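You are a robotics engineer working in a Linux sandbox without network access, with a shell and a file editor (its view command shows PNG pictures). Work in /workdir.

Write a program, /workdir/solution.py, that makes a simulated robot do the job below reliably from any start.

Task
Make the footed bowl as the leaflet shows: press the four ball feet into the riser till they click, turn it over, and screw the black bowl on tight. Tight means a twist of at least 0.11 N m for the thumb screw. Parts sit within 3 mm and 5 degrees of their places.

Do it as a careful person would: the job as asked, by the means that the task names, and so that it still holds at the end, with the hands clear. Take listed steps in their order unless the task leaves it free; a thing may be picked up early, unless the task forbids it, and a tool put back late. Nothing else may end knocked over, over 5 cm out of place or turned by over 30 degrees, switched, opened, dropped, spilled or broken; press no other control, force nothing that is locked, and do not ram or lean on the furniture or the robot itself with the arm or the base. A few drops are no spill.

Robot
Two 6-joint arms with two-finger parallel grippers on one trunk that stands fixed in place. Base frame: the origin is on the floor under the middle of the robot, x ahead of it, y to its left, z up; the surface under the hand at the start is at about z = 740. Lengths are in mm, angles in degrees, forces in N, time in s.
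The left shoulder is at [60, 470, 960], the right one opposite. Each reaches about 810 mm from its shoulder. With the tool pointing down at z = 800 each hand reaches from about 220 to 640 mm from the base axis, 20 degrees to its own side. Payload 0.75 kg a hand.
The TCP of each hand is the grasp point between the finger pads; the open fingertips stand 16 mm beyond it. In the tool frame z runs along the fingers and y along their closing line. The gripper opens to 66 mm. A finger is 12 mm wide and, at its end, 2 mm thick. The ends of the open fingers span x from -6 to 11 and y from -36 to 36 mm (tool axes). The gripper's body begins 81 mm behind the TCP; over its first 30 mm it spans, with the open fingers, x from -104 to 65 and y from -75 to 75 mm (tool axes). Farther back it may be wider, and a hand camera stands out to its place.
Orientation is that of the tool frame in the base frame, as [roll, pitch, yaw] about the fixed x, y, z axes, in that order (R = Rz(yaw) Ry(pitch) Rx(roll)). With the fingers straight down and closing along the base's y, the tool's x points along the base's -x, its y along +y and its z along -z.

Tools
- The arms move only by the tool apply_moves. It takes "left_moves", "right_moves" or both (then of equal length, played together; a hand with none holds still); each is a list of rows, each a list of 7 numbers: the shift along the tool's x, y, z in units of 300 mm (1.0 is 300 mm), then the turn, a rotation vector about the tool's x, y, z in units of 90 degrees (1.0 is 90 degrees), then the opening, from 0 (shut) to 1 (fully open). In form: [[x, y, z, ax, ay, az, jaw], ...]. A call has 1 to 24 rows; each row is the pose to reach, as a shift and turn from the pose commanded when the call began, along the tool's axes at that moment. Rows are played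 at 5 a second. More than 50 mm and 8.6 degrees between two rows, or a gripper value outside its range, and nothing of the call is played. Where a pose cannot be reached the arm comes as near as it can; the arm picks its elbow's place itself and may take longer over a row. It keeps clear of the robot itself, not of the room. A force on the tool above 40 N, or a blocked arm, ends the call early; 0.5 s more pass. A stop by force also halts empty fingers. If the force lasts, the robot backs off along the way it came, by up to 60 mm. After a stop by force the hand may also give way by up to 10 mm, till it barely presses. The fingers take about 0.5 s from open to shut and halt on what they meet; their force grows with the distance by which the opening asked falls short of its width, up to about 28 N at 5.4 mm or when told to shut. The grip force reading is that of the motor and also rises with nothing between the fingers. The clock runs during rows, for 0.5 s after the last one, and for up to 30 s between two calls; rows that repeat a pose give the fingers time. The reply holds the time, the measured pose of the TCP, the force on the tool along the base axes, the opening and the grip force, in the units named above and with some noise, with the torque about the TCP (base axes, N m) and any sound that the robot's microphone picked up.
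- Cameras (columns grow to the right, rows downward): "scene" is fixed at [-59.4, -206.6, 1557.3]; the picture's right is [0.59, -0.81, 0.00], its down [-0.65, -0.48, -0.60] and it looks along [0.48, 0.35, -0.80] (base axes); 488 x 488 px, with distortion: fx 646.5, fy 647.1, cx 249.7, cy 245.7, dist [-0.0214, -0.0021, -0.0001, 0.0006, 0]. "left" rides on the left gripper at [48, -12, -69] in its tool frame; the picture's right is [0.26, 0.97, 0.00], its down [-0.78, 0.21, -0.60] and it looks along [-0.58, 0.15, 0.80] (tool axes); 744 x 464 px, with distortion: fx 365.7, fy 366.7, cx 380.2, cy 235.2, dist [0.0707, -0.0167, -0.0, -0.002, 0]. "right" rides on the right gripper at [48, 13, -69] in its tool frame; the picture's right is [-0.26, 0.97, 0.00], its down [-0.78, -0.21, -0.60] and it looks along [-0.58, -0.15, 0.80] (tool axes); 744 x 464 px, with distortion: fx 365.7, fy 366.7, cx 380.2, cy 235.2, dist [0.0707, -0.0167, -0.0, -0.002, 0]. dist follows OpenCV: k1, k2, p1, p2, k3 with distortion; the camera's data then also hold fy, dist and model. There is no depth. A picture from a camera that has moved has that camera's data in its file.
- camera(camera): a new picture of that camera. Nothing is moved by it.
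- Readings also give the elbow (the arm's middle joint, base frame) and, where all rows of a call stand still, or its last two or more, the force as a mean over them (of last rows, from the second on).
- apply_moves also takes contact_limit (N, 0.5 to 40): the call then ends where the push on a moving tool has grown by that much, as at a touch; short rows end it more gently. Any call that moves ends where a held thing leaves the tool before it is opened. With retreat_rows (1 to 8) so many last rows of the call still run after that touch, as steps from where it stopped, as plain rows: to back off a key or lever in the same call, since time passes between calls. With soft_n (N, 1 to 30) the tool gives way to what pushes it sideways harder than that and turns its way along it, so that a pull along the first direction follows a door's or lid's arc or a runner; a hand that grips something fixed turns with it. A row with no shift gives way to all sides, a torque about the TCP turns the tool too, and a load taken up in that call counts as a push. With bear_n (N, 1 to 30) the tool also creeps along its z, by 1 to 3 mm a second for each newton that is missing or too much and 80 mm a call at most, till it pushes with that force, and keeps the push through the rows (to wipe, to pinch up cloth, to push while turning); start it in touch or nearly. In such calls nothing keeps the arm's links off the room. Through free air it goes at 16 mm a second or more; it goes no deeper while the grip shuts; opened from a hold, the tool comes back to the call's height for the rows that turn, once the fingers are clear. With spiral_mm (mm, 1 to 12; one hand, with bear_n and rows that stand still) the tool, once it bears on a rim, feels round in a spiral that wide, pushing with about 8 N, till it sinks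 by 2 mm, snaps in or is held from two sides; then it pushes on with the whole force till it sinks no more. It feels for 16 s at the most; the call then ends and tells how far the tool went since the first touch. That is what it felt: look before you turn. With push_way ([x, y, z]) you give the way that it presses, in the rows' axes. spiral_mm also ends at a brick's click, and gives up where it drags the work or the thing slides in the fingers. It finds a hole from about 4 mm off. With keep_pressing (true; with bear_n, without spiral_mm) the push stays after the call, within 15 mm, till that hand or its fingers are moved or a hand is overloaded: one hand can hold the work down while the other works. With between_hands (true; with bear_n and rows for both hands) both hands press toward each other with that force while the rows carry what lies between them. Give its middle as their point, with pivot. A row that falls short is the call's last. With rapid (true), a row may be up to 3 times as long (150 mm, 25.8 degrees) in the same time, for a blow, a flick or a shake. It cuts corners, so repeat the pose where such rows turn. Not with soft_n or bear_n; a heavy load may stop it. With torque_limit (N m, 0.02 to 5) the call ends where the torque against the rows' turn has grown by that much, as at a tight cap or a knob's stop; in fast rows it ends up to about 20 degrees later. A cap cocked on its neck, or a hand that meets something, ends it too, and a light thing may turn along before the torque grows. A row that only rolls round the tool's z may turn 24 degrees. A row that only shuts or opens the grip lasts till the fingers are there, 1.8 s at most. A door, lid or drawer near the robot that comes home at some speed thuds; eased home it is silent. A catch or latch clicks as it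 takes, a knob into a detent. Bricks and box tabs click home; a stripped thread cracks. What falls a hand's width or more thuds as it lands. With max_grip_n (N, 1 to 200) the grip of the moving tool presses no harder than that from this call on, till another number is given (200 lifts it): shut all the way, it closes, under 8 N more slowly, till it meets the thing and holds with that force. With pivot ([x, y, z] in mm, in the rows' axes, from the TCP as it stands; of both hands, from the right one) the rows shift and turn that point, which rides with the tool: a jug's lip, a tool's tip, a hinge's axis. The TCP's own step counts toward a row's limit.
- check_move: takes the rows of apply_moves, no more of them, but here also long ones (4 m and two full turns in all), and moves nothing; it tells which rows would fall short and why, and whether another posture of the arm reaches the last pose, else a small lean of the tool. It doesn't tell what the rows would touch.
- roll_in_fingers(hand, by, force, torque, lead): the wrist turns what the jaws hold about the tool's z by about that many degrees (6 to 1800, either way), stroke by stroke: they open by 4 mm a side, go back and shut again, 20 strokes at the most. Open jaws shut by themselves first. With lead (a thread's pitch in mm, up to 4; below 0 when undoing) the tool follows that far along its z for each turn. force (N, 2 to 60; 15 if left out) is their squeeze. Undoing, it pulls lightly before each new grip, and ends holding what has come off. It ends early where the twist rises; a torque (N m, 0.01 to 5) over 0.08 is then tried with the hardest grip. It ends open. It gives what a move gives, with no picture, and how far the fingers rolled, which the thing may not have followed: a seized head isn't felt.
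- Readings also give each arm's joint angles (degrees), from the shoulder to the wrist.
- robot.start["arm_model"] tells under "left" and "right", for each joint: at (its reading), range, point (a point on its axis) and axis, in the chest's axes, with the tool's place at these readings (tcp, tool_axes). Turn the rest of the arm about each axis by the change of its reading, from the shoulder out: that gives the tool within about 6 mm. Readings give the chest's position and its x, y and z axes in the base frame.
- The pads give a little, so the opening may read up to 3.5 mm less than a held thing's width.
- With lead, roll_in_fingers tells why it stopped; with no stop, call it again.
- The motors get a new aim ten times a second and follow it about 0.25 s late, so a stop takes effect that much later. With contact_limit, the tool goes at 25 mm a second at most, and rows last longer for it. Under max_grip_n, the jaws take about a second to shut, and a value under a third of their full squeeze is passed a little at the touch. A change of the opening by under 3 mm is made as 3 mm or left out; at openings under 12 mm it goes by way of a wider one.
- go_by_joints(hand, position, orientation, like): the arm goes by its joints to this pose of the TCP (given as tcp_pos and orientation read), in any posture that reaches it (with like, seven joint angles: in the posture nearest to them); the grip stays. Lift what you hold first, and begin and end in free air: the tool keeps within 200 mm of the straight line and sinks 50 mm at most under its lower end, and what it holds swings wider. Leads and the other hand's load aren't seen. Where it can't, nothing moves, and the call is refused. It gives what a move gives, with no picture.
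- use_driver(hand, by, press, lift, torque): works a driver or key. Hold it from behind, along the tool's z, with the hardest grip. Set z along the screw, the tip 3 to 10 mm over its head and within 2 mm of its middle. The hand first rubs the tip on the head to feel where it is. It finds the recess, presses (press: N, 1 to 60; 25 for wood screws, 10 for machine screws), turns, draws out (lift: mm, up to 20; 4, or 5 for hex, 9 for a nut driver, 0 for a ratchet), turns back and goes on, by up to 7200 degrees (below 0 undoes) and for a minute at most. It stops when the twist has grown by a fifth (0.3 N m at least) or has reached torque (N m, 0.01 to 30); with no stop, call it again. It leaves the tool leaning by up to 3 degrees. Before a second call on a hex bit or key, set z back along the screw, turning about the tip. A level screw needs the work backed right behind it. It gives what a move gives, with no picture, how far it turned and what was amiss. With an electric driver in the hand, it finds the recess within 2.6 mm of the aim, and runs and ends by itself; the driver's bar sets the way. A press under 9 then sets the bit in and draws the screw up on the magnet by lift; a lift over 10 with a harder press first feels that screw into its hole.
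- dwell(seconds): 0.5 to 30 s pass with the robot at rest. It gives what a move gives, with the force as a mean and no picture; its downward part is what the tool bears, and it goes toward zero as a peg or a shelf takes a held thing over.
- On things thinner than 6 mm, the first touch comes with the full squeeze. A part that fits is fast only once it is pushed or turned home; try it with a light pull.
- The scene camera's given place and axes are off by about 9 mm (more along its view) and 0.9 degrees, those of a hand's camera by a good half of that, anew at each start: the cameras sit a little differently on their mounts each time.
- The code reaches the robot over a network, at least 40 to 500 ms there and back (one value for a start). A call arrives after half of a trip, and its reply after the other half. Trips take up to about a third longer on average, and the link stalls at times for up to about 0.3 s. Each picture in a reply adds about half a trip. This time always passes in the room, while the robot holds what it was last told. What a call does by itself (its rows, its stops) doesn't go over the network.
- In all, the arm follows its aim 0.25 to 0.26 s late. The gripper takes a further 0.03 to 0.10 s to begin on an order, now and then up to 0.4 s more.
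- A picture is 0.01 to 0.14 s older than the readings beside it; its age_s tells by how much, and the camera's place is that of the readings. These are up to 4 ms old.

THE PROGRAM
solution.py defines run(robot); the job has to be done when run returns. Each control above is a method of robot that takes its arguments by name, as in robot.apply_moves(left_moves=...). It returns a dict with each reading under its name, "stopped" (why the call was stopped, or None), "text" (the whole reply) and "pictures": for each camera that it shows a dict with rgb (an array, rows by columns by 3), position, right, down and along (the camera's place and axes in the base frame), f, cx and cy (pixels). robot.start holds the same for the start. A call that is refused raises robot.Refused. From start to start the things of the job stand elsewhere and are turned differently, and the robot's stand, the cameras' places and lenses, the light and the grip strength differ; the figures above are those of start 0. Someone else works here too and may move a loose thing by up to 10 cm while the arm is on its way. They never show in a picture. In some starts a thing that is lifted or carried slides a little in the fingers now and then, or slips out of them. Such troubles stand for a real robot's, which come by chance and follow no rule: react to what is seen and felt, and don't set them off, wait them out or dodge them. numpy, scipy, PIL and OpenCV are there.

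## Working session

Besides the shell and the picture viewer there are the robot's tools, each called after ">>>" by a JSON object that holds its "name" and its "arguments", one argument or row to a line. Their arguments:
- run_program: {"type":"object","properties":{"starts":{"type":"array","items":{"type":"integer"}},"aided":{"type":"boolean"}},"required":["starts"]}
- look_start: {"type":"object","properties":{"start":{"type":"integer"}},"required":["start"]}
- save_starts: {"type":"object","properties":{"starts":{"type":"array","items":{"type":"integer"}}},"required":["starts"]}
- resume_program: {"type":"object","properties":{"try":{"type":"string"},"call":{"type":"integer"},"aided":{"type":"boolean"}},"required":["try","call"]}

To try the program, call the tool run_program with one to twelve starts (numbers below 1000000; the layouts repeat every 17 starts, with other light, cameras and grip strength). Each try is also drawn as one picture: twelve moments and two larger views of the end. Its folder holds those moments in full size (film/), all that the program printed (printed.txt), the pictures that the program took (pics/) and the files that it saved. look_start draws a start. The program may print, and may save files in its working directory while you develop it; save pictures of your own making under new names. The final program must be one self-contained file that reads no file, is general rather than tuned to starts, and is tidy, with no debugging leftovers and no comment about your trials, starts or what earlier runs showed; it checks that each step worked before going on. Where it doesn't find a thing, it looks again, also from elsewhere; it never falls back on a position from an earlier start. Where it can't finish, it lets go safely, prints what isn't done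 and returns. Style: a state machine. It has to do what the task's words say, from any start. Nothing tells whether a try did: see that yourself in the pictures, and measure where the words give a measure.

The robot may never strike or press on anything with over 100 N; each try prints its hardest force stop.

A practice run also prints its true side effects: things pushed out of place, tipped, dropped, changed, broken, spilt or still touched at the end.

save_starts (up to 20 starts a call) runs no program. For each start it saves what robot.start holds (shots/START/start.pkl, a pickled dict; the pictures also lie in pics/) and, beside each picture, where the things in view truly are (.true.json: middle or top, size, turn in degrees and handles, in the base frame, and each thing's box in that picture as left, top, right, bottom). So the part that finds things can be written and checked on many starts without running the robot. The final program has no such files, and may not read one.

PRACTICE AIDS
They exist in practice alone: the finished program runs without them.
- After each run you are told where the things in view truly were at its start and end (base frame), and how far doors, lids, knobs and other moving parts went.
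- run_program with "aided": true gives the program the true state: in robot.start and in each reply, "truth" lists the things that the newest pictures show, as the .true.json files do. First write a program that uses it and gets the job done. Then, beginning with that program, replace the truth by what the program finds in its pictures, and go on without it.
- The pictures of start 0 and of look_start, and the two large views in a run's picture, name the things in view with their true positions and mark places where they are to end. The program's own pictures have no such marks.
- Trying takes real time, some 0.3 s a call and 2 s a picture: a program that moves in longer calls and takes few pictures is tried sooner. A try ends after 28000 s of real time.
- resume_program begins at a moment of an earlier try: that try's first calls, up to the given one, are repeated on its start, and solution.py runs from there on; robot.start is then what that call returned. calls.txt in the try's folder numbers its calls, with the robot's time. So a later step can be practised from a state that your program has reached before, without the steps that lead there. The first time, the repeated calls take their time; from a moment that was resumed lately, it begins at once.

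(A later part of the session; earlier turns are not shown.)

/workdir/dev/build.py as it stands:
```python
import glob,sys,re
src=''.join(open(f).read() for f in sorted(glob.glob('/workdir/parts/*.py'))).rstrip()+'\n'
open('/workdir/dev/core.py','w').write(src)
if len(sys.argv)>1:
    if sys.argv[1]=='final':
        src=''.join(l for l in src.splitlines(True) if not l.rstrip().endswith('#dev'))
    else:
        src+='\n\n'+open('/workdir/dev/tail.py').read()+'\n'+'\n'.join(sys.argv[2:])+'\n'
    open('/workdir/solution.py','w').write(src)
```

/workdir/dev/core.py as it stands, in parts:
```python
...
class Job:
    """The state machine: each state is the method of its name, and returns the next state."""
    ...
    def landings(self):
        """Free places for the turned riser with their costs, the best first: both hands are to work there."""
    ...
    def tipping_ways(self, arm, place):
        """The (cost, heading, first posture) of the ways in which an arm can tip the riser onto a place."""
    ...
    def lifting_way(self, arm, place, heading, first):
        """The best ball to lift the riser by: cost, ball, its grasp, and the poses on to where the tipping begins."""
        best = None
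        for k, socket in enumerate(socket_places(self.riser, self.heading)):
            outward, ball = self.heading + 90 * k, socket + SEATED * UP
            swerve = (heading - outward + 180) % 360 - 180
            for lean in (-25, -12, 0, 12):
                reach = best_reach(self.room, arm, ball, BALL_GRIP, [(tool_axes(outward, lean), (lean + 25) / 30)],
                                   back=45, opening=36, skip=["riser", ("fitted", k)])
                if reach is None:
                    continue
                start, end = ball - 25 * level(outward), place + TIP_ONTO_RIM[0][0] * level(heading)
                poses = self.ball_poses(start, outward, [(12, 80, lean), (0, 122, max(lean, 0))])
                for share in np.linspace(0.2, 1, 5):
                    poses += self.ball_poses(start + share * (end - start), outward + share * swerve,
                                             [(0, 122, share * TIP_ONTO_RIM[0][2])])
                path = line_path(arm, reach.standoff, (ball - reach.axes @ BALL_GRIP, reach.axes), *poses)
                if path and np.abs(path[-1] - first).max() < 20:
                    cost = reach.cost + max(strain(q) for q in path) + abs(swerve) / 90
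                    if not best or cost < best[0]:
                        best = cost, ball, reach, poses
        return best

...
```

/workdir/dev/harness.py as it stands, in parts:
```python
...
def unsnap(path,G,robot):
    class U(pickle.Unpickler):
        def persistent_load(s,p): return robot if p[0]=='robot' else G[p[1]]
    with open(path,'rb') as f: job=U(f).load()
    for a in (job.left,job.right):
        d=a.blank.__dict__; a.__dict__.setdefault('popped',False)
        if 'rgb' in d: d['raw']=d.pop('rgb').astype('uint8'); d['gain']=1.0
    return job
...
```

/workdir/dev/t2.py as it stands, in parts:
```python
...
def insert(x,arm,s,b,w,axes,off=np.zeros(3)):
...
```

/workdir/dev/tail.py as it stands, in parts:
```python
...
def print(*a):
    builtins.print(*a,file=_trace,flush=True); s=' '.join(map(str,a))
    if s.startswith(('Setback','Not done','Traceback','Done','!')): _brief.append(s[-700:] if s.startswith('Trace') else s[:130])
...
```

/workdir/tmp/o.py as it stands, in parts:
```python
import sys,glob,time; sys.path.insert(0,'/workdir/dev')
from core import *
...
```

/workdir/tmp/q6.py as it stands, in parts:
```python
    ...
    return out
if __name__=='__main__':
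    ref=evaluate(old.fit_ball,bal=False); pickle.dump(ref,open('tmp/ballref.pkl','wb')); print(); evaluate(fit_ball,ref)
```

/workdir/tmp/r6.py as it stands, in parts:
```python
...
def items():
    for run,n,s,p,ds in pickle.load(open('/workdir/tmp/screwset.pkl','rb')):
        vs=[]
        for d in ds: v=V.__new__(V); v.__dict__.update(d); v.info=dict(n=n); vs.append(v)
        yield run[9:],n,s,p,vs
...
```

View /workdir/runs/050_start81/film.png

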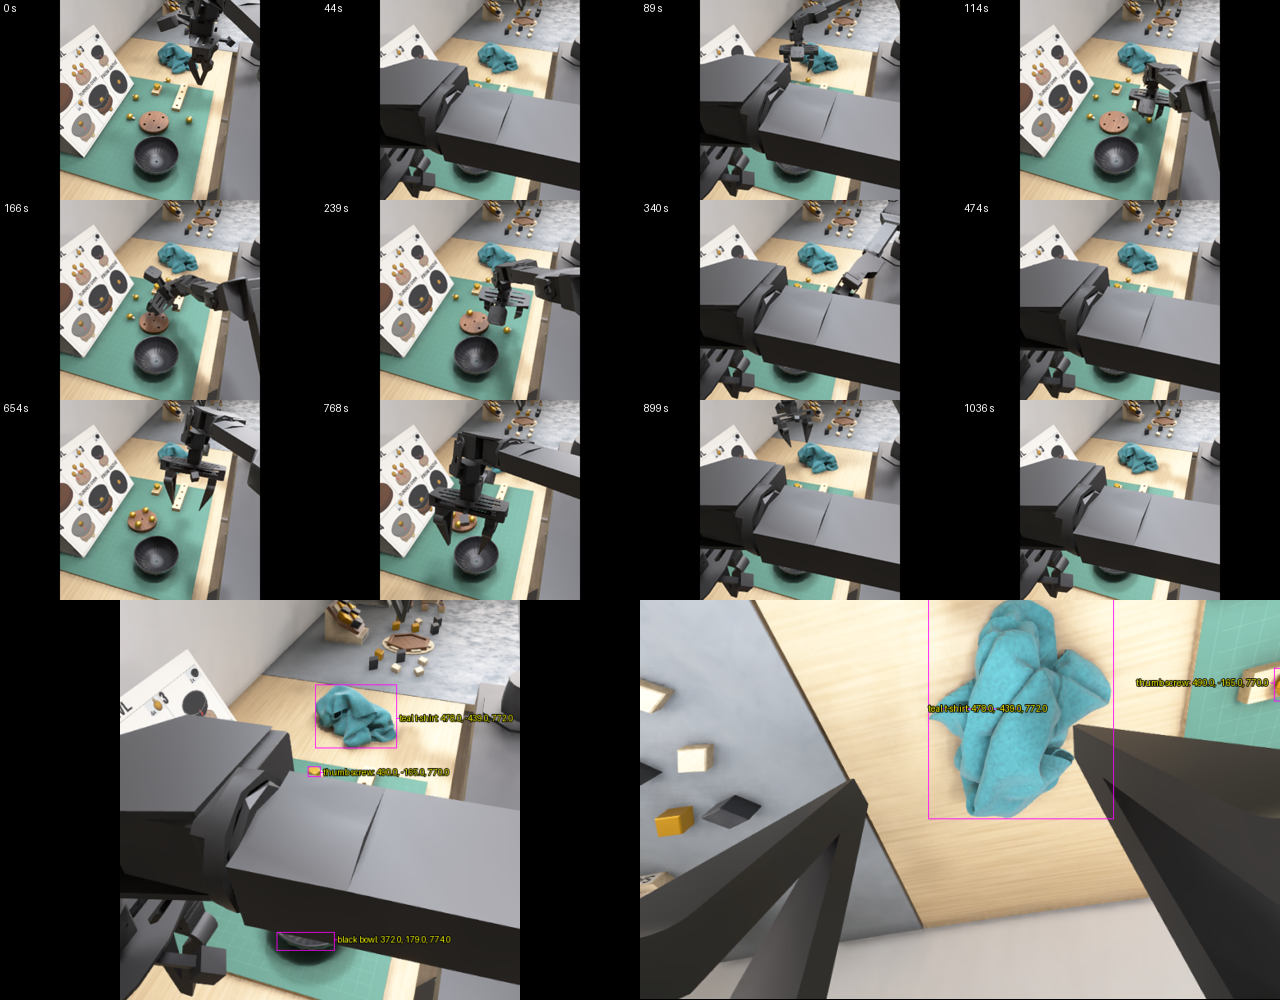

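```bash
cd /workdir && python3 dev/build.py dev 'RESUME="050_start81/353_TURN_OVER"' 'STOP="CHECK_TOP"'; grep -h "tip onto" runs/0[3-5]*/trace.txt | awk '{print $NF}' | sort | uniq -c; grep -l "does not stand" runs/0[3-5]*/trace.txt
```

```text
      1 0
     24 12
     29 25
runs/045_start64/trace.txt
runs/047_start71/trace.txt
runs/050_start81/trace.txt
```

>>> {"name": "resume_program", "arguments": {
  "try": "050_start81",
  "call": 353,
  "aided": true
}}

```text
start 81: the program ran to its end; ended at 632 s after 21 calls; force stops 0; side effects: none; picture: runs/051_start81/film.png
truly, at the start (base frame, mm): round riser middle [436.0, 24.0, 758.0], turned -89.0 degrees; black bowl middle [372.0, 179.0, 774.0], turned -177.0 degrees; ball foot middle [472.0, -255.0, 752.0], turned -43.0 degrees; ball foot middle [314.0, -30.0, 760.0], turned -156.0 degrees; ball foot middle [561.0, -89.0, 760.0], turned -91.0 degrees; ball foot middle [528.0, 27.0, 760.0], turned 114.0 degrees; thumb screw middle [490.0, -165.0, 770.0], turned -89.0 degrees; teal t-shirt middle [478.0, -439.0, 772.0], its own corners (two of the hem, then the upper outer ends) [[453.0, -466.0, 741.0], [463.0, -407.0, 741.0], [448.0, -348.0, 741.0], [522.0, -483.0, 741.0]], the middle of its top edge [493.0, -415.0, 801.0], 19% lying open; bowl project board middle [526.0, 26.0, 752.0], turned -89.0 degrees
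truly, at the end (base frame, mm): round riser middle [483.0, 26.0, 758.0], turned -50.0 degrees; black bowl middle [372.0, 179.0, 774.0], turned -177.0 degrees; ball foot middle [445.0, 30.0, 773.0], turned -115.0 degrees; ball foot middle [521.0, 23.0, 773.0], turned -161.0 degrees; ball foot middle [487.0, 64.0, 773.0], turned 126.0 degrees; ball foot middle [479.0, -12.0, 773.0], turned -141.0 degrees; thumb screw middle [490.0, -165.0, 770.0], turned -89.0 degrees; bowl project board middle [526.0, 26.0, 752.0], turned -89.0 degrees; teal t-shirt middle [478.0, -439.0, 772.0], its own corners (two of the hem, then the upper outer ends) [[453.0, -466.0, 741.0], [463.0, -407.0, 741.0], [448.0, -348.0, 741.0], [522.0, -483.0, 741.0]], the middle of its top edge [493.0, -415.0, 801.0], 19% lying open; bowl leaflet middle [700.0, 30.0, 882.0], turned -89.0 degrees
```

```bash
cd /workdir && cat runs/051_start81/trace.txt | cut -c1-200; grep -H "tip onto" runs/0[3-5]*/trace.txt | cut -c6-130 | awk '{print}' | tail -60
```

```text
-- TURN_OVER #353 t0
   tip onto [445.1  17.  754. ] 0 cost 9.1 ball [450.6 -11.2 778. ] lean 12
   . gripped #361 [450.   -9.9 777.4] F [ 2.  -2.1  4.3] w 23.1 [([431.0, 29.0, 758.0], 0, -92.0)]
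   . hanging #364 [508.5  18.5 871.6] F [-2.5  3.7  0.4] w 23.1 [([501.0, 31.0, 833.0], 44, -53.0)]
   . on rim #366 [506.6  17.2 846.8] F [ 0.  -0.3 -0.8] w 23.1 [([501.0, 30.0, 807.0], 46, -54.0)]
   . over #368 [477.5  21.1 834.5] F [ 4.2 -3.7  1. ] w 23.1 [([472.0, 33.0, 795.0], 47, -54.0)]
   . down #370 [428.1   5.2 839.3] F [ 2.8 -3.1 19.9] w 22.4 [([438.0, 23.0, 802.0], 68, -71.0)]
   . open #372 [417.8  17.4 801.4] F [ 0.3 -0.4  0.3] w 33.7 [([483.0, 26.0, 758.0], 0, -50.0)]
   . out #374 [346.   17.1 829.9] F [-0.1 -0.7 -1.7] w 33.7 [([483.0, 26.0, 758.0], 0, -50.0)]
-- CHECK_TOP #374 t632
peak 150 MB
030_start20/trace.txt:   tip onto [427.9 214.8 754. ] 45 cost 1.2 ball [454.1 242.4 778. ] lean 12
030_start3/trace.txt:   tip onto [416.2 231.4 754. ] 45 cost 1.0 ball [463.5 257.8 778. ] lean 12
030_start33/trace.txt:   tip onto [305.5  65.8 754. ] -105 cost 2.1 ball [377.4  40.1 778. ] lean 12
030_start9/trace.txt:   tip onto [273.1  91.3 754. ] -150 cost 1.1 ball [345.   65.6 778. ] lean 25
034_start16/trace.txt:   tip onto [288.7  58.7 754. ] -105 cost 1.9 ball [360.5  33.3 778. ] lean 12
034_start18/trace.txt:   tip onto [447.9 221.3 754. ] 30 cost 0.3 ball [474.3 248.7 778. ] lean 25
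034_start24/trace.txt:   tip onto [372.9 103.9 754. ] -105 cost 2.9 ball [327.  136.1 778. ] lean 25
034_start25/trace.txt:   tip onto [332.6 101.7 754. ] -150 cost 2.0 ball [401.9  99.3 778. ] lean 25
034_start27/trace.txt:   tip onto [270.5 247.5 754. ] 90 cost 2.6 ball [396.9 174.9 778. ] lean 25
034_start31/trace.txt:   tip onto [402.9 273.9 754. ] 45 cost 1.0 ball [427.3 303.  778. ] lean 25
034_start39/trace.txt:   tip onto [289.3 232.1 754. ] -180 cost 4.1 ball [341.6 206.2 778. ] lean 25
044_start45/trace.txt:   tip onto [343.   76.8 754. ] -135 cost 1.5 ball [397.4  48.7 778. ] lean 25
044_start47/trace.txt:   tip onto [441.4  36.9 754. ] 15 cost 8.7 ball [447.8  44.2 778. ] lean 12
044_start50/trace.txt:   tip onto [280.1  52.4 754. ] -105 cost 2.4 ball [352.3  26.5 778. ] lean 0
044_start51/trace.txt:   tip onto [322.   99.8 754. ] -135 cost 1.1 ball [356.6  71.5 778. ] lean 12
044_start52/trace.txt:   tip onto [447.8 217.3 754. ] 30 cost 0.4 ball [474.7 244.1 778. ] lean 25
044_start53/trace.txt:   tip onto [367.8  71.9 754. ] -90 cost 3.4 ball [441.4  44.6 778. ] lean 12
044_start54/trace.txt:   tip onto [415.8 234.6 754. ] 30 cost 1.1 ball [445.1 258.8 778. ] lean 25
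044_start55/trace.txt:   tip onto [346.7 172.8 754. ] -135 cost 7.2 ball [419.3 166.4 778. ] lean 12
045_start57/trace.txt:   tip onto [378.5 242.1 754. ] 45 cost 1.7 ball [384.2 290.1 778. ] lean 25
045_start58/trace.txt:   tip onto [272.7 170.9 754. ] -165 cost 3.7 ball [325.4 144.5 778. ] lean 12
045_start59/trace.txt:   tip onto [324.4 137.6 754. ] -150 cost 2.8 ball [376.6 111.7 778. ] lean 25
045_start59/trace.txt:   tip onto [328. 126. 754.] -150 cost 3.4 ball [340.9  79.4 778. ] lean 25
045_start61/trace.txt:   tip onto [282.4 233.7 754. ] 90 cost 4.0 ball [389.3 180.6 778. ] lean 25
045_start62/trace.txt:   tip onto [356.   85.6 754. ] -135 cost 1.1 ball [368.7  59.2 778. ] lean 25
045_start63/trace.txt:   tip onto [364.7 135.5 754. ] -135 cost 1.3 ball [338.  108.4 778. ] lean 25
045_start64/trace.txt:   tip onto [336.1  98.  754. ] -90 cost 7.9 ball [441.5 -10.2 778. ] lean 12
045_start64/trace.txt:   tip onto [320.4  92.5 754. ] -90 cost 4.0 ball [339.1 114.5 778. ] lean 25
045_start65/trace.txt:   tip onto [402.5 274.4 754. ] 45 cost 1.0 ball [430.1 300.5 778. ] lean 25
045_start66/trace.txt:   tip onto [323.1 132.7 754. ] -135 cost 2.7 ball [396.9 105.1 778. ] lean 25
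046_start64/trace.txt:   tip onto [416.1  18.  754. ] -30 cost 7.8 ball [444.3  43.4 778. ] lean 12
047_start68/trace.txt:   tip onto [318.9 100.4 754. ] -135 cost 0.9 ball [352.3  73.3 778. ] lean 25
047_start69/trace.txt:   tip onto [447.  221.1 754. ] 30 cost 0.4 ball [473.7 248.2 778. ] lean 25
047_start70/trace.txt:   tip onto [376.5  75.7 754. ] -120 cost 2.6 ball [428.5  50.1 778. ] lean 12
047_start71/trace.txt:   tip onto [423.6 237.9 754. ] 45 cost 0.2 ball [451.  264.3 778. ] lean 25
047_start71/trace.txt:   tip onto [423.5 232.4 754. ] 45 cost 0.9 ball [449.9 259.7 778. ] lean 12
047_start72/trace.txt:   tip onto [338.8 161.7 754. ] -120 cost 6.9 ball [412.  154.8 778. ] lean 12
047_start73/trace.txt:   tip onto [304.9 227.9 754. ] 75 cost 3.4 ball [393.2 253.3 778. ] lean 12
047_start74/trace.txt:   tip onto [369.3 256.5 754. ] 45 cost 1.2 ball [396.2 283.4 778. ] lean 12
047_start75/trace.txt:   tip onto [261.7 195.9 754. ] -165 cost 2.6 ball [314.1 169.7 778. ] lean 12
047_start76/trace.txt:   tip onto [343.6 113.1 754. ] -150 cost 2.2 ball [395.3  87.6 778. ] lean 25
047_start77/trace.txt:   tip onto [283.2  87.7 754. ] -150 cost 2.6 ball [376.8 120.3 778. ] lean 25
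048_start72/trace.txt:   tip onto [338.8 161.7 754. ] -120 cost 6.9 ball [412.  154.8 778. ] lean 12
050_start78/trace.txt:   tip onto [269.4 270.3 754. ] 90 cost 2.6 ball [395.8 197.6 778. ] lean 25
050_start79/trace.txt:   tip onto [352.5  90.4 754. ] -135 cost 1.5 ball [406.1  43.  778. ] lean 12
050_start80/trace.txt:   tip onto [307.4 118.7 754. ] -150 cost 2.5 ball [361.5  90.9 778. ] lean 12
050_start81/trace.txt:   tip onto [445.1  17.  754. ] 0 cost 9.1 ball [450.6 -11.2 778. ] lean 12
050_start82/trace.txt:   tip onto [410.5 247.5 754. ] 45 cost 0.7 ball [441.2 269.8 778. ] lean 25
050_start83/trace.txt:   tip onto [325.1 120.5 754. ] -135 cost 2.7 ball [397.7 114.1 778. ] lean 25
050_start83/trace.txt:   tip onto [319.   97.8 754. ] -120 cost 2.8 ball [355.6  67.9 778. ] lean 25
050_start84/trace.txt:   tip onto [282.3  41.  754. ] -105 cost 2.7 ball [355.2  -5.6 778. ] lean 12
050_start85/trace.txt:   tip onto [330.4  94.2 754. ] -120 cost 1.4 ball [363.5  67.4 778. ] lean 12
050_start86/trace.txt:   tip onto [443.1 210.6 754. ] 30 cost 0.6 ball [471.4 236.  778. ] lean 25
050_start87/trace.txt:   tip onto [359.2  80.8 754. ] -90 cost 2.4 ball [432.1  54.1 778. ] lean 12
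051_start81/trace.txt:   tip onto [445.1  17.  754. ] 0 cost 9.1 ball [450.6 -11.2 778. ] lean 12
```

View /workdir/runs/051_start81/film.png

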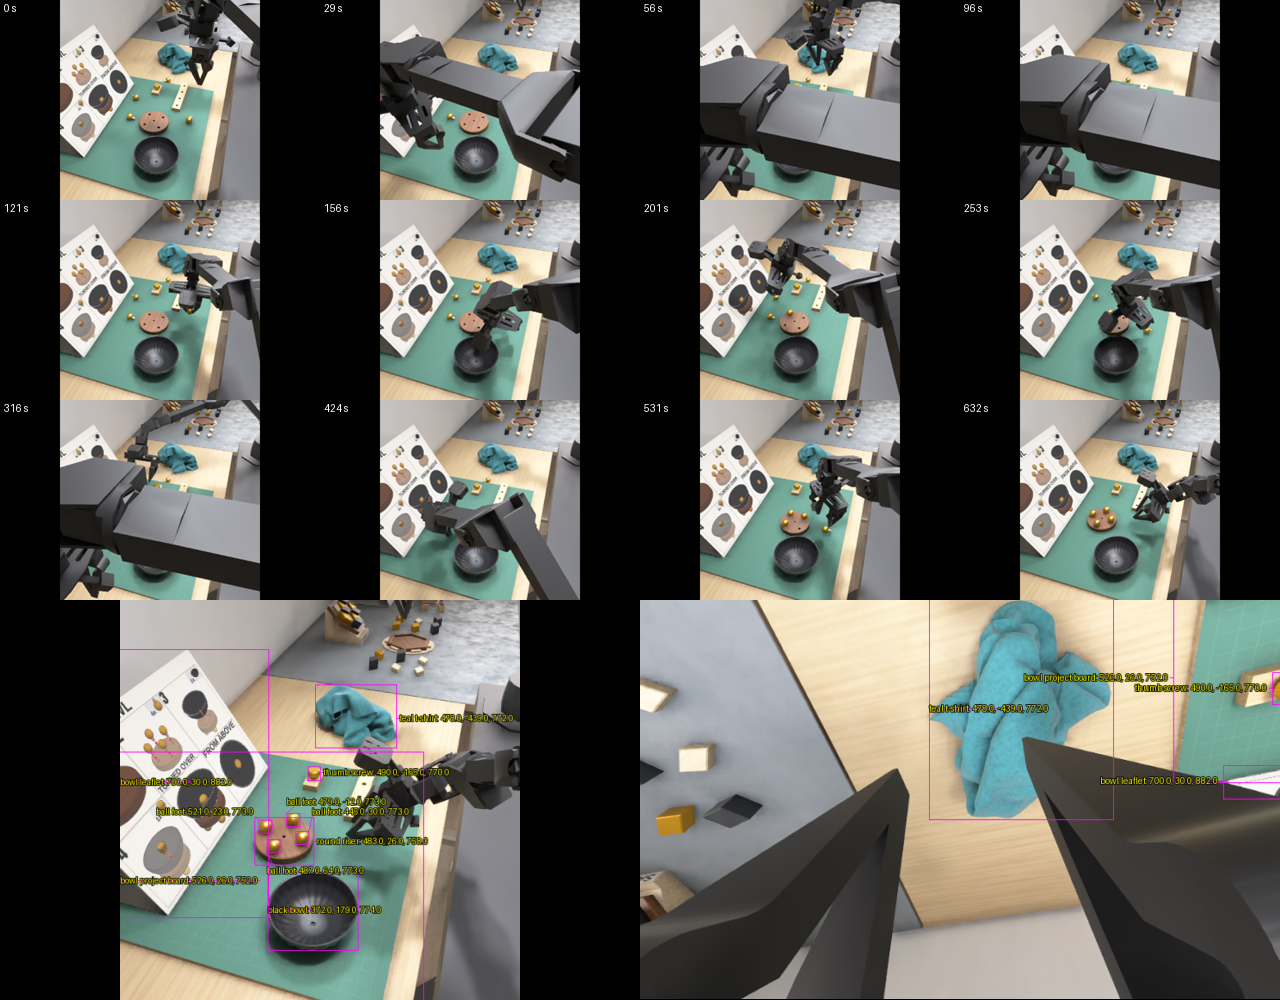

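```bash
cd /workdir && mkdir -p tmp && cat > tmp/turn1.py <<'E'
import sys,glob,time; sys.path.insert(0,'/workdir/dev')
import numpy as np, core, inspect, textwrap
from core import *
from harness import unsnap
np.set_printoptions(precision=1,suppress=True,linewidth=200)
core.print=lambda *a:None
src=textwrap.dedent(inspect.getsource(Job.lifting_way)).replace('(-25, -12, 0, 12)','LEANS').replace('ball, reach, poses\n','ball, reach, poses, lean, swerve\n')
core.LEANS=(-25,-12,0); exec(src,core.__dict__); Job.lifting_way=core.lifting_way
def plan(job,arm,n=40):
    best=None
    for cost, place in job.landings()[:n]:
        if best and cost > best[0] - 1.5: break
        for extra, heading, first in job.tipping_ways(arm, place)[:3]:
            lift = job.lifting_way(arm, place, heading, first)
            if lift and (not best or cost + extra + lift[0] < best[0]):
                best = cost + extra + lift[0], cost, extra, place, heading, lift[1], lift[4], lift[5]
    return best
if __name__=='__main__':
  for f in sys.argv[1:]:
    job=unsnap(f,core.__dict__,None)
    print(f,job.riser,job.heading,{k:v[0] for k,v in job.room.things.items() if k in('bowl','screw')})
    for arm in (job.left,job.right):
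        t=time.time(); print('  ',arm.side,plan(job,arm),'%.0fs'%(time.time()-t))
E
python3 tmp/turn1.py runs/050_start81/353_TURN_OVER.state runs/050_start81/396_TURN_OVER.state runs/045_start64/*TURN_OVER.state runs/044_start47/*TURN_OVER.state runs/047_start72/*TURN_OVER.state runs/044_start55/*TURN_OVER.state
```

```text
runs/050_start81/353_TURN_OVER.state [425.1  17.  767. ] 42.0 {'bowl': array([370., 160., 799.]), 'screw': array([ 480.2, -177.2,  780. ])}
   left (np.float64(10.164774250313057), np.float64(5.697724175318181), np.float64(1.1176492568850929), array([445.1,  37. , 754. ]), 15, array([453.4,  42.5, 778. ]), 0, np.float64(-27.0)) 2s
   right None 2s
runs/050_start81/396_TURN_OVER.state [474.6  17.3 767. ] 0.0 {'bowl': array([365., 165., 799.]), 'screw': array([ 480.2, -177.2,  780. ])}
   left None 2s
   right None 2sTraceback (most recent call last):
  File "/workdir/tmp/turn1.py", line 20, in <module>
    job=unsnap(f,core.__dict__,None)
  File "/workdir/dev/harness.py", line 55, in unsnap
    with open(path,'rb') as f: job=U(f).load()
         ~~~~^^^^^^^^^^^
FileNotFoundError: [Errno 2] No such file or directory: 'runs/045_start64/*TURN_OVER.state'
```

```bash
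cd /workdir && cat parts/40_arm.py
```

```text
# ---------------------------------------------------------------------- arms

class Calibration:
    """A Kalman filter for the errors between an arm's readings and its true pose."""

    JOINTS, TILT, MOUNT, AIM = slice(0, 5), slice(5, 7), slice(7, 10), slice(10, 13)
    HEADING, ORIGIN, LIFT, LOCAL = 13, slice(14, 16), 16, slice(17, 23)
    LOCAL_SIZE = np.array([0.6, 0.6, 0.6, 0.12, 0.12, 0.12])

    def __init__(self, side, mount, aim):
        self.side, self.mount, self.aim = side, mount, aim
        self.x = np.zeros(23)
        self.spread = np.diag(np.r_[0.7, 0.7, 3, 3, 3, 0.5, 0.5, 5, 5, 5, 0.5, 0.5, 0.5,
                                    3, 30, 30, 3, self.LOCAL_SIZE] ** 2)
        self.grid_fits = 0
        self.finger_fits = 0
        self.settled = False
        self.border = -180.0
        self.last = None

    def frame(self, x):
        """The rotation and shift from the arm's own frame to that of the mat's grid."""
        root, pivot, back = SHOULDER[self.side], np.array([400.0, 0, 0]), rot_z(-x[self.HEADING])
        rotation = back @ turn([*x[self.TILT], 0])
        return rotation, pivot + back @ (root - pivot) - rotation @ root + [*-x[self.ORIGIN], x[self.LIFT]]

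    def tool(self, q, x=None):
        """The true TCP and tool axes at these joint readings."""
        x = self.x if x is None else x
        tcp, axes = linkage(self.side, q + np.r_[0, x[self.JOINTS]])[:2]
        (rotation, shift), local = self.frame(x), x[self.LOCAL]
        return rotation @ tcp + shift + local[:3], turn(local[3:]) @ rotation @ axes

    def camera(self, q, x=None):
        x = self.x if x is None else x
        tcp, axes = self.tool(q, x)
        axes = axes @ turn(x[self.AIM])
        return tcp + axes @ (self.mount + x[self.MOUNT]), axes @ self.aim

    def postures(self, tcp, axes, reserve=0.0):
        """The joint readings within the joints' ranges at which the tool truly has this pose."""
        (rotation, shift), local = self.frame(self.x), self.x[self.LOCAL]
        found = postures(self.side, rotation.T @ (tcp - shift - local[:3]), rotation.T @ turn(local[3:]).T @ axes)
        found = [q - np.r_[0, self.x[self.JOINTS]] for q in found]
        return [q for q in found if np.all(q > JOINT_LOW - reserve) and np.all(q < JOINT_HIGH + reserve)]

    def learn(self, slopes, change, left):
        """Take in that quantities with these slopes changed so, and have this covariance left."""
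        before = slopes @ self.spread @ slopes.T
        gain = self.spread @ slopes.T @ np.linalg.inv(before)
        self.x = self.x + gain @ change
        self.spread = self.spread - gain @ (before - left) @ gain.T

    def fade(self, q):
        """Errors that belong to one posture fade as the arm leaves it."""
        keep = np.ones(len(self.x))
        keep[self.LOCAL] = 0.9 * np.exp(-length(q - (q if self.last is None else self.last)) / 40)
        self.x = self.x * keep
        self.spread = self.spread * np.outer(keep, keep)
        self.spread[self.LOCAL, self.LOCAL] += np.diag((1 - keep[self.LOCAL] ** 2) * self.LOCAL_SIZE ** 2)
        self.last = q

    def loosen(self):
        """Allow that the mat has slid a little."""
        self.spread[self.ORIGIN, self.ORIGIN] += 3.0 ** 2 * np.eye(2)
        self.spread[self.HEADING, self.HEADING] += 0.7 ** 2

    def see_fingers(self, view, q, width):
        view.pos, view.axes = self.camera(q)
        tcp, axes = self.tool(q)
        shift = fit_fingertips(view, tcp, axes, width)
        if shift is None:
            return
        slopes = np.eye(len(self.x))[self.MOUNT]
        before = slopes @ self.spread @ slopes.T
        if shift @ np.linalg.solve(before + np.eye(3), shift) < 25:
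            left = np.linalg.inv(np.linalg.inv(before) + np.eye(3) / 0.6 ** 2)
            self.learn(slopes, left @ shift / 0.6 ** 2, left)
            self.finger_fits += 1

    def see_grid(self, view, q):
        view.pos, view.axes = self.camera(q)
        lines = grid_lines(view, self.border)
        if lines is None or (self.grid_fits == 0 and len(lines[0]) < 600):
            return False
        if self.grid_fits == 0:
            self.x[self.HEADING] += grid_heading(view, lines)
        pos, axes = self.camera(q)
        slopes = np.zeros((6, len(self.x)))
        for k, step in enumerate(0.05 * np.eye(len(self.x))):
            p, r = self.camera(q, self.x + step)
            slopes[:, k] = np.r_[p - pos, turn_of(r @ axes.T)] / 0.05
        if not self.settled:
            self.spread[self.ORIGIN, self.ORIGIN] += 30.0 ** 2 * np.eye(2)
        fit = fit_grid(lines, pos - MAT_Z * UP, axes, slopes @ self.spread @ slopes.T)
        if fit is None:
            return False
        self.learn(slopes, *fit)
        for _ in range(2):
            p, r = self.camera(q)
            rest = np.r_[pos + fit[0][:3] - p, turn_of(turn(fit[0][3:]) @ axes @ r.T)]
            self.learn(slopes, rest, slopes @ self.spread @ slopes.T)
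        self.grid_fits += 1
        return True


class Arm:
    """One arm: its readings, its camera, and moves that allow for sag and friction."""

    HEAVY_POINT = np.array([-6.0, 0, -123])
    SAG = np.array([0, 2.89, 1.45, 11.1, 6.2, 108])               # degrees for each metre of its lever
    STIFFNESS = np.array([1.35, 4.6, 4.0, 1.15, 1.6, 0.5])        # N m for each degree
    FRICTION = np.array([0.35, -0.05, 0.31, 0.08, 0.1, 0.33])     # degrees
    LOAD_FRICTION = np.array([0, 0.54, 0.2, 0, 0, 0])

    def __init__(self, robot, side, readings):
        self.robot, self.side, self.readings = robot, side, readings
        view = View(robot.start["pictures"][side])
        tcp, axes = self.read_pose()
        self.cal = Calibration(side, axes.T @ (view.pos - tcp), axes.T @ view.axes)
        self.aimed = self.q - self.sag(self.q)
        self.goal, self.way = self.q, np.zeros(6)
        self.opening = min(self.width, FULL_OPEN)
        self.astray = self.clicked = self.popped = False
        self.failed_at = []
        fingers = finger_mask(view, tcp, axes, FULL_OPEN)
        self.balance = white_balance(view, fingers)
        free = np.pad(~fingers, 1).astype(np.uint8)
        self.blank, self.window = view, cv2.distanceTransform(free, cv2.DIST_L2, 3)[1:-1, 1:-1]

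    def reading(self, name):
        return np.array(self.readings[self.side + "_" + name], float)

    def read_pose(self):
        roll, pitch, yaw = self.reading("orientation")
        return self.reading("tcp_pos"), rot_z(yaw) @ rot_y(pitch) @ rot_x(roll)

    @property
    def q(self):
        return joints_at(self.side, *self.read_pose(), np.delete(self.reading("joint angles"), 2))

    @property
    def width(self):
        return float(self.reading("width"))

    def pose(self):
        return self.cal.tool(self.q)

    def look(self):
        """A picture from the hand camera, with the camera's true pose."""
        view = View(self.robot.camera(camera=self.side)["pictures"][self.side], self.balance)
        axes = view.axes @ self.cal.aim.T
        q = joints_at(self.side, view.pos - axes @ self.cal.mount, axes, self.q)
        if self.cal.finger_fits < 4 and self.width > 60:
            self.cal.see_fingers(view, q, self.width)
        view.q, (view.pos, view.axes) = q, self.cal.camera(q)
        view.fingers = finger_mask(view, *self.cal.tool(q), self.width)
        self.place(view)
        return view

    def place(self, view):
        """Give a picture its camera's true pose, learning from the grid in it."""
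        self.cal.fade(view.q)
        view.on_grid = self.cal.see_grid(view, view.q)
        view.pos, view.axes = self.cal.camera(view.q)
        view.tool = self.cal.tool(view.q)

    def would_show(self, q, points):
        """Which points a picture from a posture would show well."""
        view = self.blank
        view.pos, view.axes = self.cal.camera(q)
        steep = length(points - view.pos) < 1.5 * (view.pos[2] - MAT_Z)
        return steep & (sample(self.window, view.project(points)) > 20)

    def misgiving(self, tcp, axes):
        """A cost for poses like those in which a step has gone wrong."""
        return sum(1.5 * max(1 - length(turn_of(axes @ r.T)) / 40, 0) for p, r in self.failed_at if span(p, tcp) < 70)

    def slopes(self, q, point):
        """How a point of the tool shifts, in the arm's own frame, for a degree of each joint."""
        j = jacobian(self.side, q)
        return j[:3] + np.radians(np.cross(j[3:].T, linkage(self.side, q)[1] @ point)).T

    def sag(self, q):
        """How far the joints come to rest beyond their command, friction aside."""
        return -np.degrees(self.slopes(q, self.HEAVY_POINT)[2]) / 1000 * self.SAG

    def command_for(self, q, push=0.0, point=np.zeros(3)):
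        """The command that brings the joints to q, each moving its present way, while a point presses down."""
        lag = self.sag(q) + push * np.degrees(self.slopes(q, point)[2]) / 1000 / self.STIFFNESS
        friction = np.maximum(self.FRICTION + self.LOAD_FRICTION * np.abs(lag), 0.08)
        return q - lag + self.way * friction

    def lead(self):
        """How far the commanded TCP lies beyond the measured one."""
        return length(linkage(self.side, self.aimed)[0] - self.reading("tcp_pos"))

    def send(self, commands):
        """Play joint commands as rows of tool poses."""
        tcp, axes = linkage(self.side, self.aimed)[:2]
        rows = []
        for command in commands:
            p, r = linkage(self.side, command)[:2]
            rows.append([*(axes.T @ (p - tcp) / 300), *(turn_of(axes.T @ r) / 90), self.opening / FULL_OPEN])
        reply = self.robot.apply_moves(**{self.side + "_moves": np.array(rows).tolist()})
        self.aimed = commands[-1]
        self.take(reply)

    def take(self, reply):
        self.readings.update(reply)
        heard = " ".join(line for line in reply["text"].splitlines() if line.startswith("heard"))
        self.clicked |= "snap" in heard or "click" in heard
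        self.popped |= "pop" in heard
        if reply["stopped"] or "out of reach" in reply["text"]:
            self.astray = True
            raise Setback(reply["stopped"] or "the %s arm fell short" % self.side)

    def follow(self, path, pace=30.0, push=0.0):
        """Move through joint angles at `pace` mm a row, easing out at the end, pressing down with `push`."""
        path = np.vstack([self.q, path])
        steps = np.diff(path, axis=0)
        moves = [jacobian(self.side, q) @ step for q, step in zip(path, steps)]
        cost = [max(length(m[:3]) / pace, length(m[3:]) / min(6.0, pace / 3), np.abs(s).max() / 12, 1e-6)
                for m, s in zip(moves, steps)]
        marks = np.r_[0, np.cumsum(cost)]
        tail = np.array([0.9, 0.35, 0.1, 0.0])
        body = np.linspace(marks[-1], 0.9, max(int(np.ceil(marks[-1] - 0.9)), 0) + 1)[1:-1]
        commands, last = [], path[0]
        for left in np.r_[body, tail[tail < 0.8 * marks[-1]]]:
            q = np.array([np.interp(marks[-1] - left, marks, joint) for joint in path.T])
            moving = np.abs(q - last) > 0.04
            self.way = np.where(moving, np.sign(q - last), self.way)
            last = np.where(moving, q, last)
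            commands.append(self.command_for(q, push))
        self.goal = last
        commands = self.spaced(commands + commands[-1:])
        for k in range(0, len(commands), 24):
            self.send(commands[k:k + 24])

    def journey(self, path, pace):
        """Follow a way through free air and see that the hand arrives; rows lead badly through a straight wrist."""
        for k in np.flatnonzero(np.diff(path[:, 4] > 0))[:1]:
            first, last = np.flatnonzero(np.abs(np.delete(path - path[k], 4, 1)).max(1) < 0.01)[[0, -1]]
            self.follow(path[:first + 1], pace)
            with suppress(self.robot.Refused):
                self.go_by_joints(path[last])
                print("   crossed", path[first], path[last], self.q)  #dev
            path = path[last:]
        self.follow(path, pace)
        (tcp, axes), (wanted_tcp, wanted_axes) = self.read_pose(), linkage(self.side, path[-1])[:2]
        if length(tcp - wanted_tcp) > 28 or length(turn_of(axes @ wanted_axes.T)) > 5:
            self.astray = True
            raise Setback("the %s hand did not arrive" % self.side)

    def glide(self, tcp, axes, pace=15.0):
        """Move the tool straight to a pose."""
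        self.follow(self.line_to((tcp, axes)), pace)

    def shift(self, by, pace=15.0):
        tcp, axes = self.pose()
        self.glide(tcp + by, axes, pace)

    def back_off(self, distance, ways):
        """Move the tool along the first of these ways that the arm can go."""
        tcp, axes = self.pose()
        paths = [path for way in ways if (path := line_path(self, self.q, (tcp + distance * way, axes)))]
        if paths:
            self.follow(paths[0], 15.0)

    def line_to(self, *poses):
        path = line_path(self, self.q, *poses)
        if path is None:
            raise Setback("a pose is out of the arm's reach")
        return path

    def where(self, point):
        """The place of a point that is given in the tool's frame."""
        tcp, axes = self.pose()
        return tcp + axes @ point

    def step(self, q, push=0.0, point=np.zeros(3)):
        """A small move toward joint angles; only joints with some way to go change their way."""
        self.way = np.where(np.abs(q - self.goal) > 0.03, np.sign(q - self.goal), self.way)
        self.goal = np.where(np.abs(q - self.goal) > 0.03, q, self.goal)
        command = self.command_for(q, push, point)
        self.send(self.spaced([(self.aimed + command) / 2, command]))

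    def twist(self, by, rest=0):
        """Turn the last joint alone, clockwise about the way the fingers point; gives the torque against that."""
        change = np.r_[np.zeros(5), HANDED[self.side] * by]
        parts = int(abs(by) / 20) + 1
        self.send([self.aimed + change * min(k + 1, parts) / parts for k in range(parts + rest)])
        self.goal, self.way[5] = self.goal + change, np.sign(change[5])
        return -self.reading("moment") @ self.read_pose()[1][:, 2]

    def wrist_shift(self, q, point, shift):
        """The turn of the two light wrist joints that shifts a point of the tool sideways."""
        j = (self.cal.frame(self.cal.x)[0] @ self.slopes(q, point))[:2, 3:5]
        return np.r_[0, 0, 0, np.linalg.solve(j.T @ j + 0.1 * np.eye(2), j.T @ shift[:2]), 0]

    def spaced(self, commands):
        """The commands with more put between any two that are too far apart for a row."""
        out, last = [], self.aimed
        for command in commands:
            (p, r), (p0, r0) = linkage(self.side, command)[:2], linkage(self.side, last)[:2]
            parts = int(max(length(p - p0) / 45, length(turn_of(r @ r0.T)) / 8)) + 1
            out += [last + (command - last) * (k + 1) / parts for k in range(parts)]
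            last = command
        return out

    def go_by_joints(self, q):
        """Go to a posture by the joints; this also makes the commanded pose known again."""
        self.way = np.zeros(6)
        command = self.command_for(q)
        tcp, axes = linkage(self.side, command)[:2]
        orientation = Rotation.from_matrix(axes).as_euler("xyz", degrees=True)
        self.take(self.robot.go_by_joints(hand=self.side, position=tcp.tolist(), orientation=orientation.tolist(),
                                          like=np.insert(command, 2, 0).tolist()))
        self.aimed, self.goal, self.astray = command, q, False

    def grip(self, opening, rows=2):
        self.opening = opening
        self.send([self.aimed] * rows)

    def shut_on(self, name, least, most):
        """Shut the fingers, and see by their opening that they have the thing."""
        self.grip(0, 3)
        if not least < self.width < most:
            raise Setback("the fingers missed the " + name)


class Feeler:
    """Small, soft moves of a held thing's tip, kept on their aim by the light wrist joints."""

    def __init__(self, arm, axes, tip):
        self.arm, self.axes, self.tip = arm, axes, tip
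        self.trim = np.zeros(6)

    def place(self):
        return self.arm.where(self.tip)

    def goal_for(self, target):
        return self.arm.line_to((target - self.axes @ self.tip, self.axes))[-1] + self.trim

    def aim(self, target, push=0.0):
        self.arm.step(self.goal_for(target), push, self.tip)
        self.trim += 0.8 * self.arm.wrist_shift(self.arm.q, self.tip, target - self.place())

    def circle(self, middle, step):
        """One step of a spiral round a place, bearing lightly on what lies under the tip."""
        target = middle + 0.72 * np.sqrt(step) * level(175 * np.sqrt(step))
        self.aim(at_height(target, min(middle[2] - 2, self.place()[2] - 1.5)), 2)

    def feel_in(self, mouth, depth):
        """Lower the tip onto a hole and feel round for it; true once it has sunk that deep."""
        for height in (6, 4, 2.5, 2, 0.5, -1):
            self.aim(mouth + height * UP)
        for step in range(5):
            self.circle(mouth, step)
            while mouth[2] - 12 < (height := self.place()[2]) < mouth[2] - 1.3:
                self.aim(at_height(mouth, height - 2), 3)
                if height - self.place()[2] < 0.5:
                    break
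            if self.place()[2] < mouth[2] - depth:
                print("   in after", step, self.place() - mouth)  #dev
                return True
        print("   not in", self.place() - mouth)  #dev
        return False
```

```bash
cd /workdir && ls runs/*/*TURN_OVER.state | tr '\n' ' '; cat > tmp/turn2.py <<'E'
import sys; sys.path.insert(0,'/workdir/tmp')
from turn1 import *
job=unsnap(sys.argv[1],core.__dict__,None)
r=job.room; print(r.mat_near,r.mat_middle,r.leaflet_foot)
L=job.landings(); print(len(L))
for cost,place in L:
    out=[]
    for arm in (job.left,job.right):
        w=job.tipping_ways(arm,place)
        l=[(h,job.lifting_way(arm,place,h,f)) for e,h,f in w[:6]]
        out.append(' '.join('%d(%.1f%s)'%(h,e,' L%.1f/%d'%(x[1][0],x[1][4]) if x[1] else '') for (e,h,f),x in zip(w,l)))
    print('%.1f'%cost,place[:2],'| L',out[0],'| R',out[1])
E
python3 tmp/turn2.py runs/050_start81/353_TURN_OVER.state
```

```text
runs/016_start0/289_TURN_OVER.state runs/016_start2/638_TURN_OVER.state runs/030_start3/275_TURN_OVER.state runs/047_start68/295_TURN_OVER.state runs/047_start69/282_TURN_OVER.state runs/047_start70/334_TURN_OVER.state runs/047_start71/399_TURN_OVER.state runs/047_start72/523_TURN_OVER.state runs/047_start73/338_TURN_OVER.state runs/047_start74/319_TURN_OVER.state runs/047_start75/334_TURN_OVER.state runs/047_start76/292_TURN_OVER.state runs/047_start77/394_TURN_OVER.state runs/048_start72/523_TURN_OVER.state runs/050_start78/316_TURN_OVER.state runs/050_start79/395_TURN_OVER.state runs/050_start80/284_TURN_OVER.state runs/050_start81/353_TURN_OVER.state runs/050_start81/396_TURN_OVER.state runs/050_start81/424_TURN_OVER.state runs/050_start81/448_TURN_OVER.state runs/050_start81/473_TURN_OVER.state runs/050_start81/500_TURN_OVER.state runs/050_start81/524_TURN_OVER.state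 runs/050_start81/549_TURN_OVER.state runs/050_start82/683_TURN_OVER.state runs/050_start83/297_TURN_OVER.state runs/050_start83/329_TURN_OVER.state runs/050_start84/352_TURN_OVER.state runs/050_start85/293_TURN_OVER.state runs/050_start86/425_TURN_OVER.state runs/050_start87/421_TURN_OVER.state runs/051_start81/353_TURN_OVER.state 242.5 15.0 602.5
25
3.3 [325.1  17. ] | L  | R 135(2.3) 135(2.3)
3.6 [325.1  -3. ] | L  | R 135(1.5) 135(1.5)
3.9 [345.1  17. ] | L  | R 
4.2 [345.1  -3. ] | L  | R 120(0.7) 120(0.7) 135(3.6) 135(3.6)
4.3 [365.1  17. ] | L  | R 
4.6 [385.1  17. ] | L  | R 
4.6 [365.1  -3. ] | L  | R 
4.7 [425.1  17. ] | L  | R 30(0.8) 30(0.9) 45(2.7) 45(5.8)
4.7 [405.1  17. ] | L  | R 45(1.9) 45(4.5)
4.7 [445.1  17. ] | L 0(0.8 L4.9/0) 0(0.8) 15(1.8 L4.4/0) 15(1.8) -120(4.0 L4.3/0) -120(4.0) | R 30(0.0) 30(0.2) 15(0.8) 15(0.8)
5.0 [385.1  -3. ] | L  | R 45(2.6)
5.0 [425.1  -3. ] | L  | R 30(0.8) 30(1.0) 45(3.1)
5.1 [405.1  -3. ] | L  | R 45(2.2) 60(3.5) 60(5.9)
5.4 [445.1  -3. ] | L 0(0.8 L5.4/0) 0(0.8) 15(3.1 L5.6/0) 15(3.1) | R 30(0.1) 30(0.4) 15(0.8) 15(0.8)
5.7 [445.1  37. ] | L 15(1.1 L3.3/0) 15(1.1) -120(3.3 L4.1/0) -120(3.3) | R 30(0.0) 30(0.1) 15(1.3) 15(1.3)
6.5 [445.1 -23. ] | L -15(0.8 L5.9/0) -15(0.8) 0(1.1 L5.6/0) 0(1.1) | R 30(0.2) 30(0.6) 15(0.8) 15(0.8) -15(2.2) -15(2.2)
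6.7 [465.1  17. ] | L 0(1.2 L5.4/0) 0(1.2) 15(1.4 L5.6/0) 15(1.4) | R 75(0.0) 75(0.0) 30(0.5) 15(0.6) 15(0.6) 30(0.7)
6.9 [425.1 -23. ] | L  | R 90(0.4) 90(0.4) 30(0.9) 30(1.2)
6.9 [465.1  37. ] | L 15(0.5 L4.1/0) 15(0.5) | R 30(0.3) 30(0.4) 75(0.4) 75(0.4) 15(1.7) 15(1.7)
7.2 [465.1  -3. ] | L 0(0.6) 0(0.6 L5.5/0) 15(2.9 L5.6/0) 15(2.9) | R 75(0.0) 75(0.0) 15(0.3) 15(0.3) 0(1.2) 0(1.2)
7.6 [465.1  57. ] | L 15(1.2) 15(1.2 L3.2/0) -120(3.1 L4.1/0) -120(3.1) 30(3.6 L2.7/0) 30(3.6) | R 30(1.2) 30(1.2) 15(7.5) 15(7.5)
7.8 [465.1 -23. ] | L 0(1.1 L5.9/0) 0(1.1) -15(1.5) -15(1.5 L6.6/0) | R 15(0.2) 15(0.2) 0(0.8) 0(0.8) 75(1.0) 75(1.0)
8.1 [445.1 -43. ] | L -15(0.9) -15(0.9 L6.8/0) 0(2.1 L6.0/0) 0(2.1) | R 30(0.6) 15(0.8) 15(0.8) -15(1.3) -15(1.3) 30(1.4)
8.6 [465.1 -43. ] | L -15(0.5 L8.1/0) -15(0.5) 0(3.1) 0(3.1 L7.3/0) | R 15(0.1) 15(0.1) 0(0.8) 0(0.8) -15(1.5) -15(1.5)
9.3 [465.1 -63. ] | L -30(1.6) -30(1.6 L13.4/0) -15(1.8) -15(1.8 L10.1/0) | R 15(0.0) 15(0.0) 0(0.8) 0(0.8) -15(0.9) -15(0.9)
```

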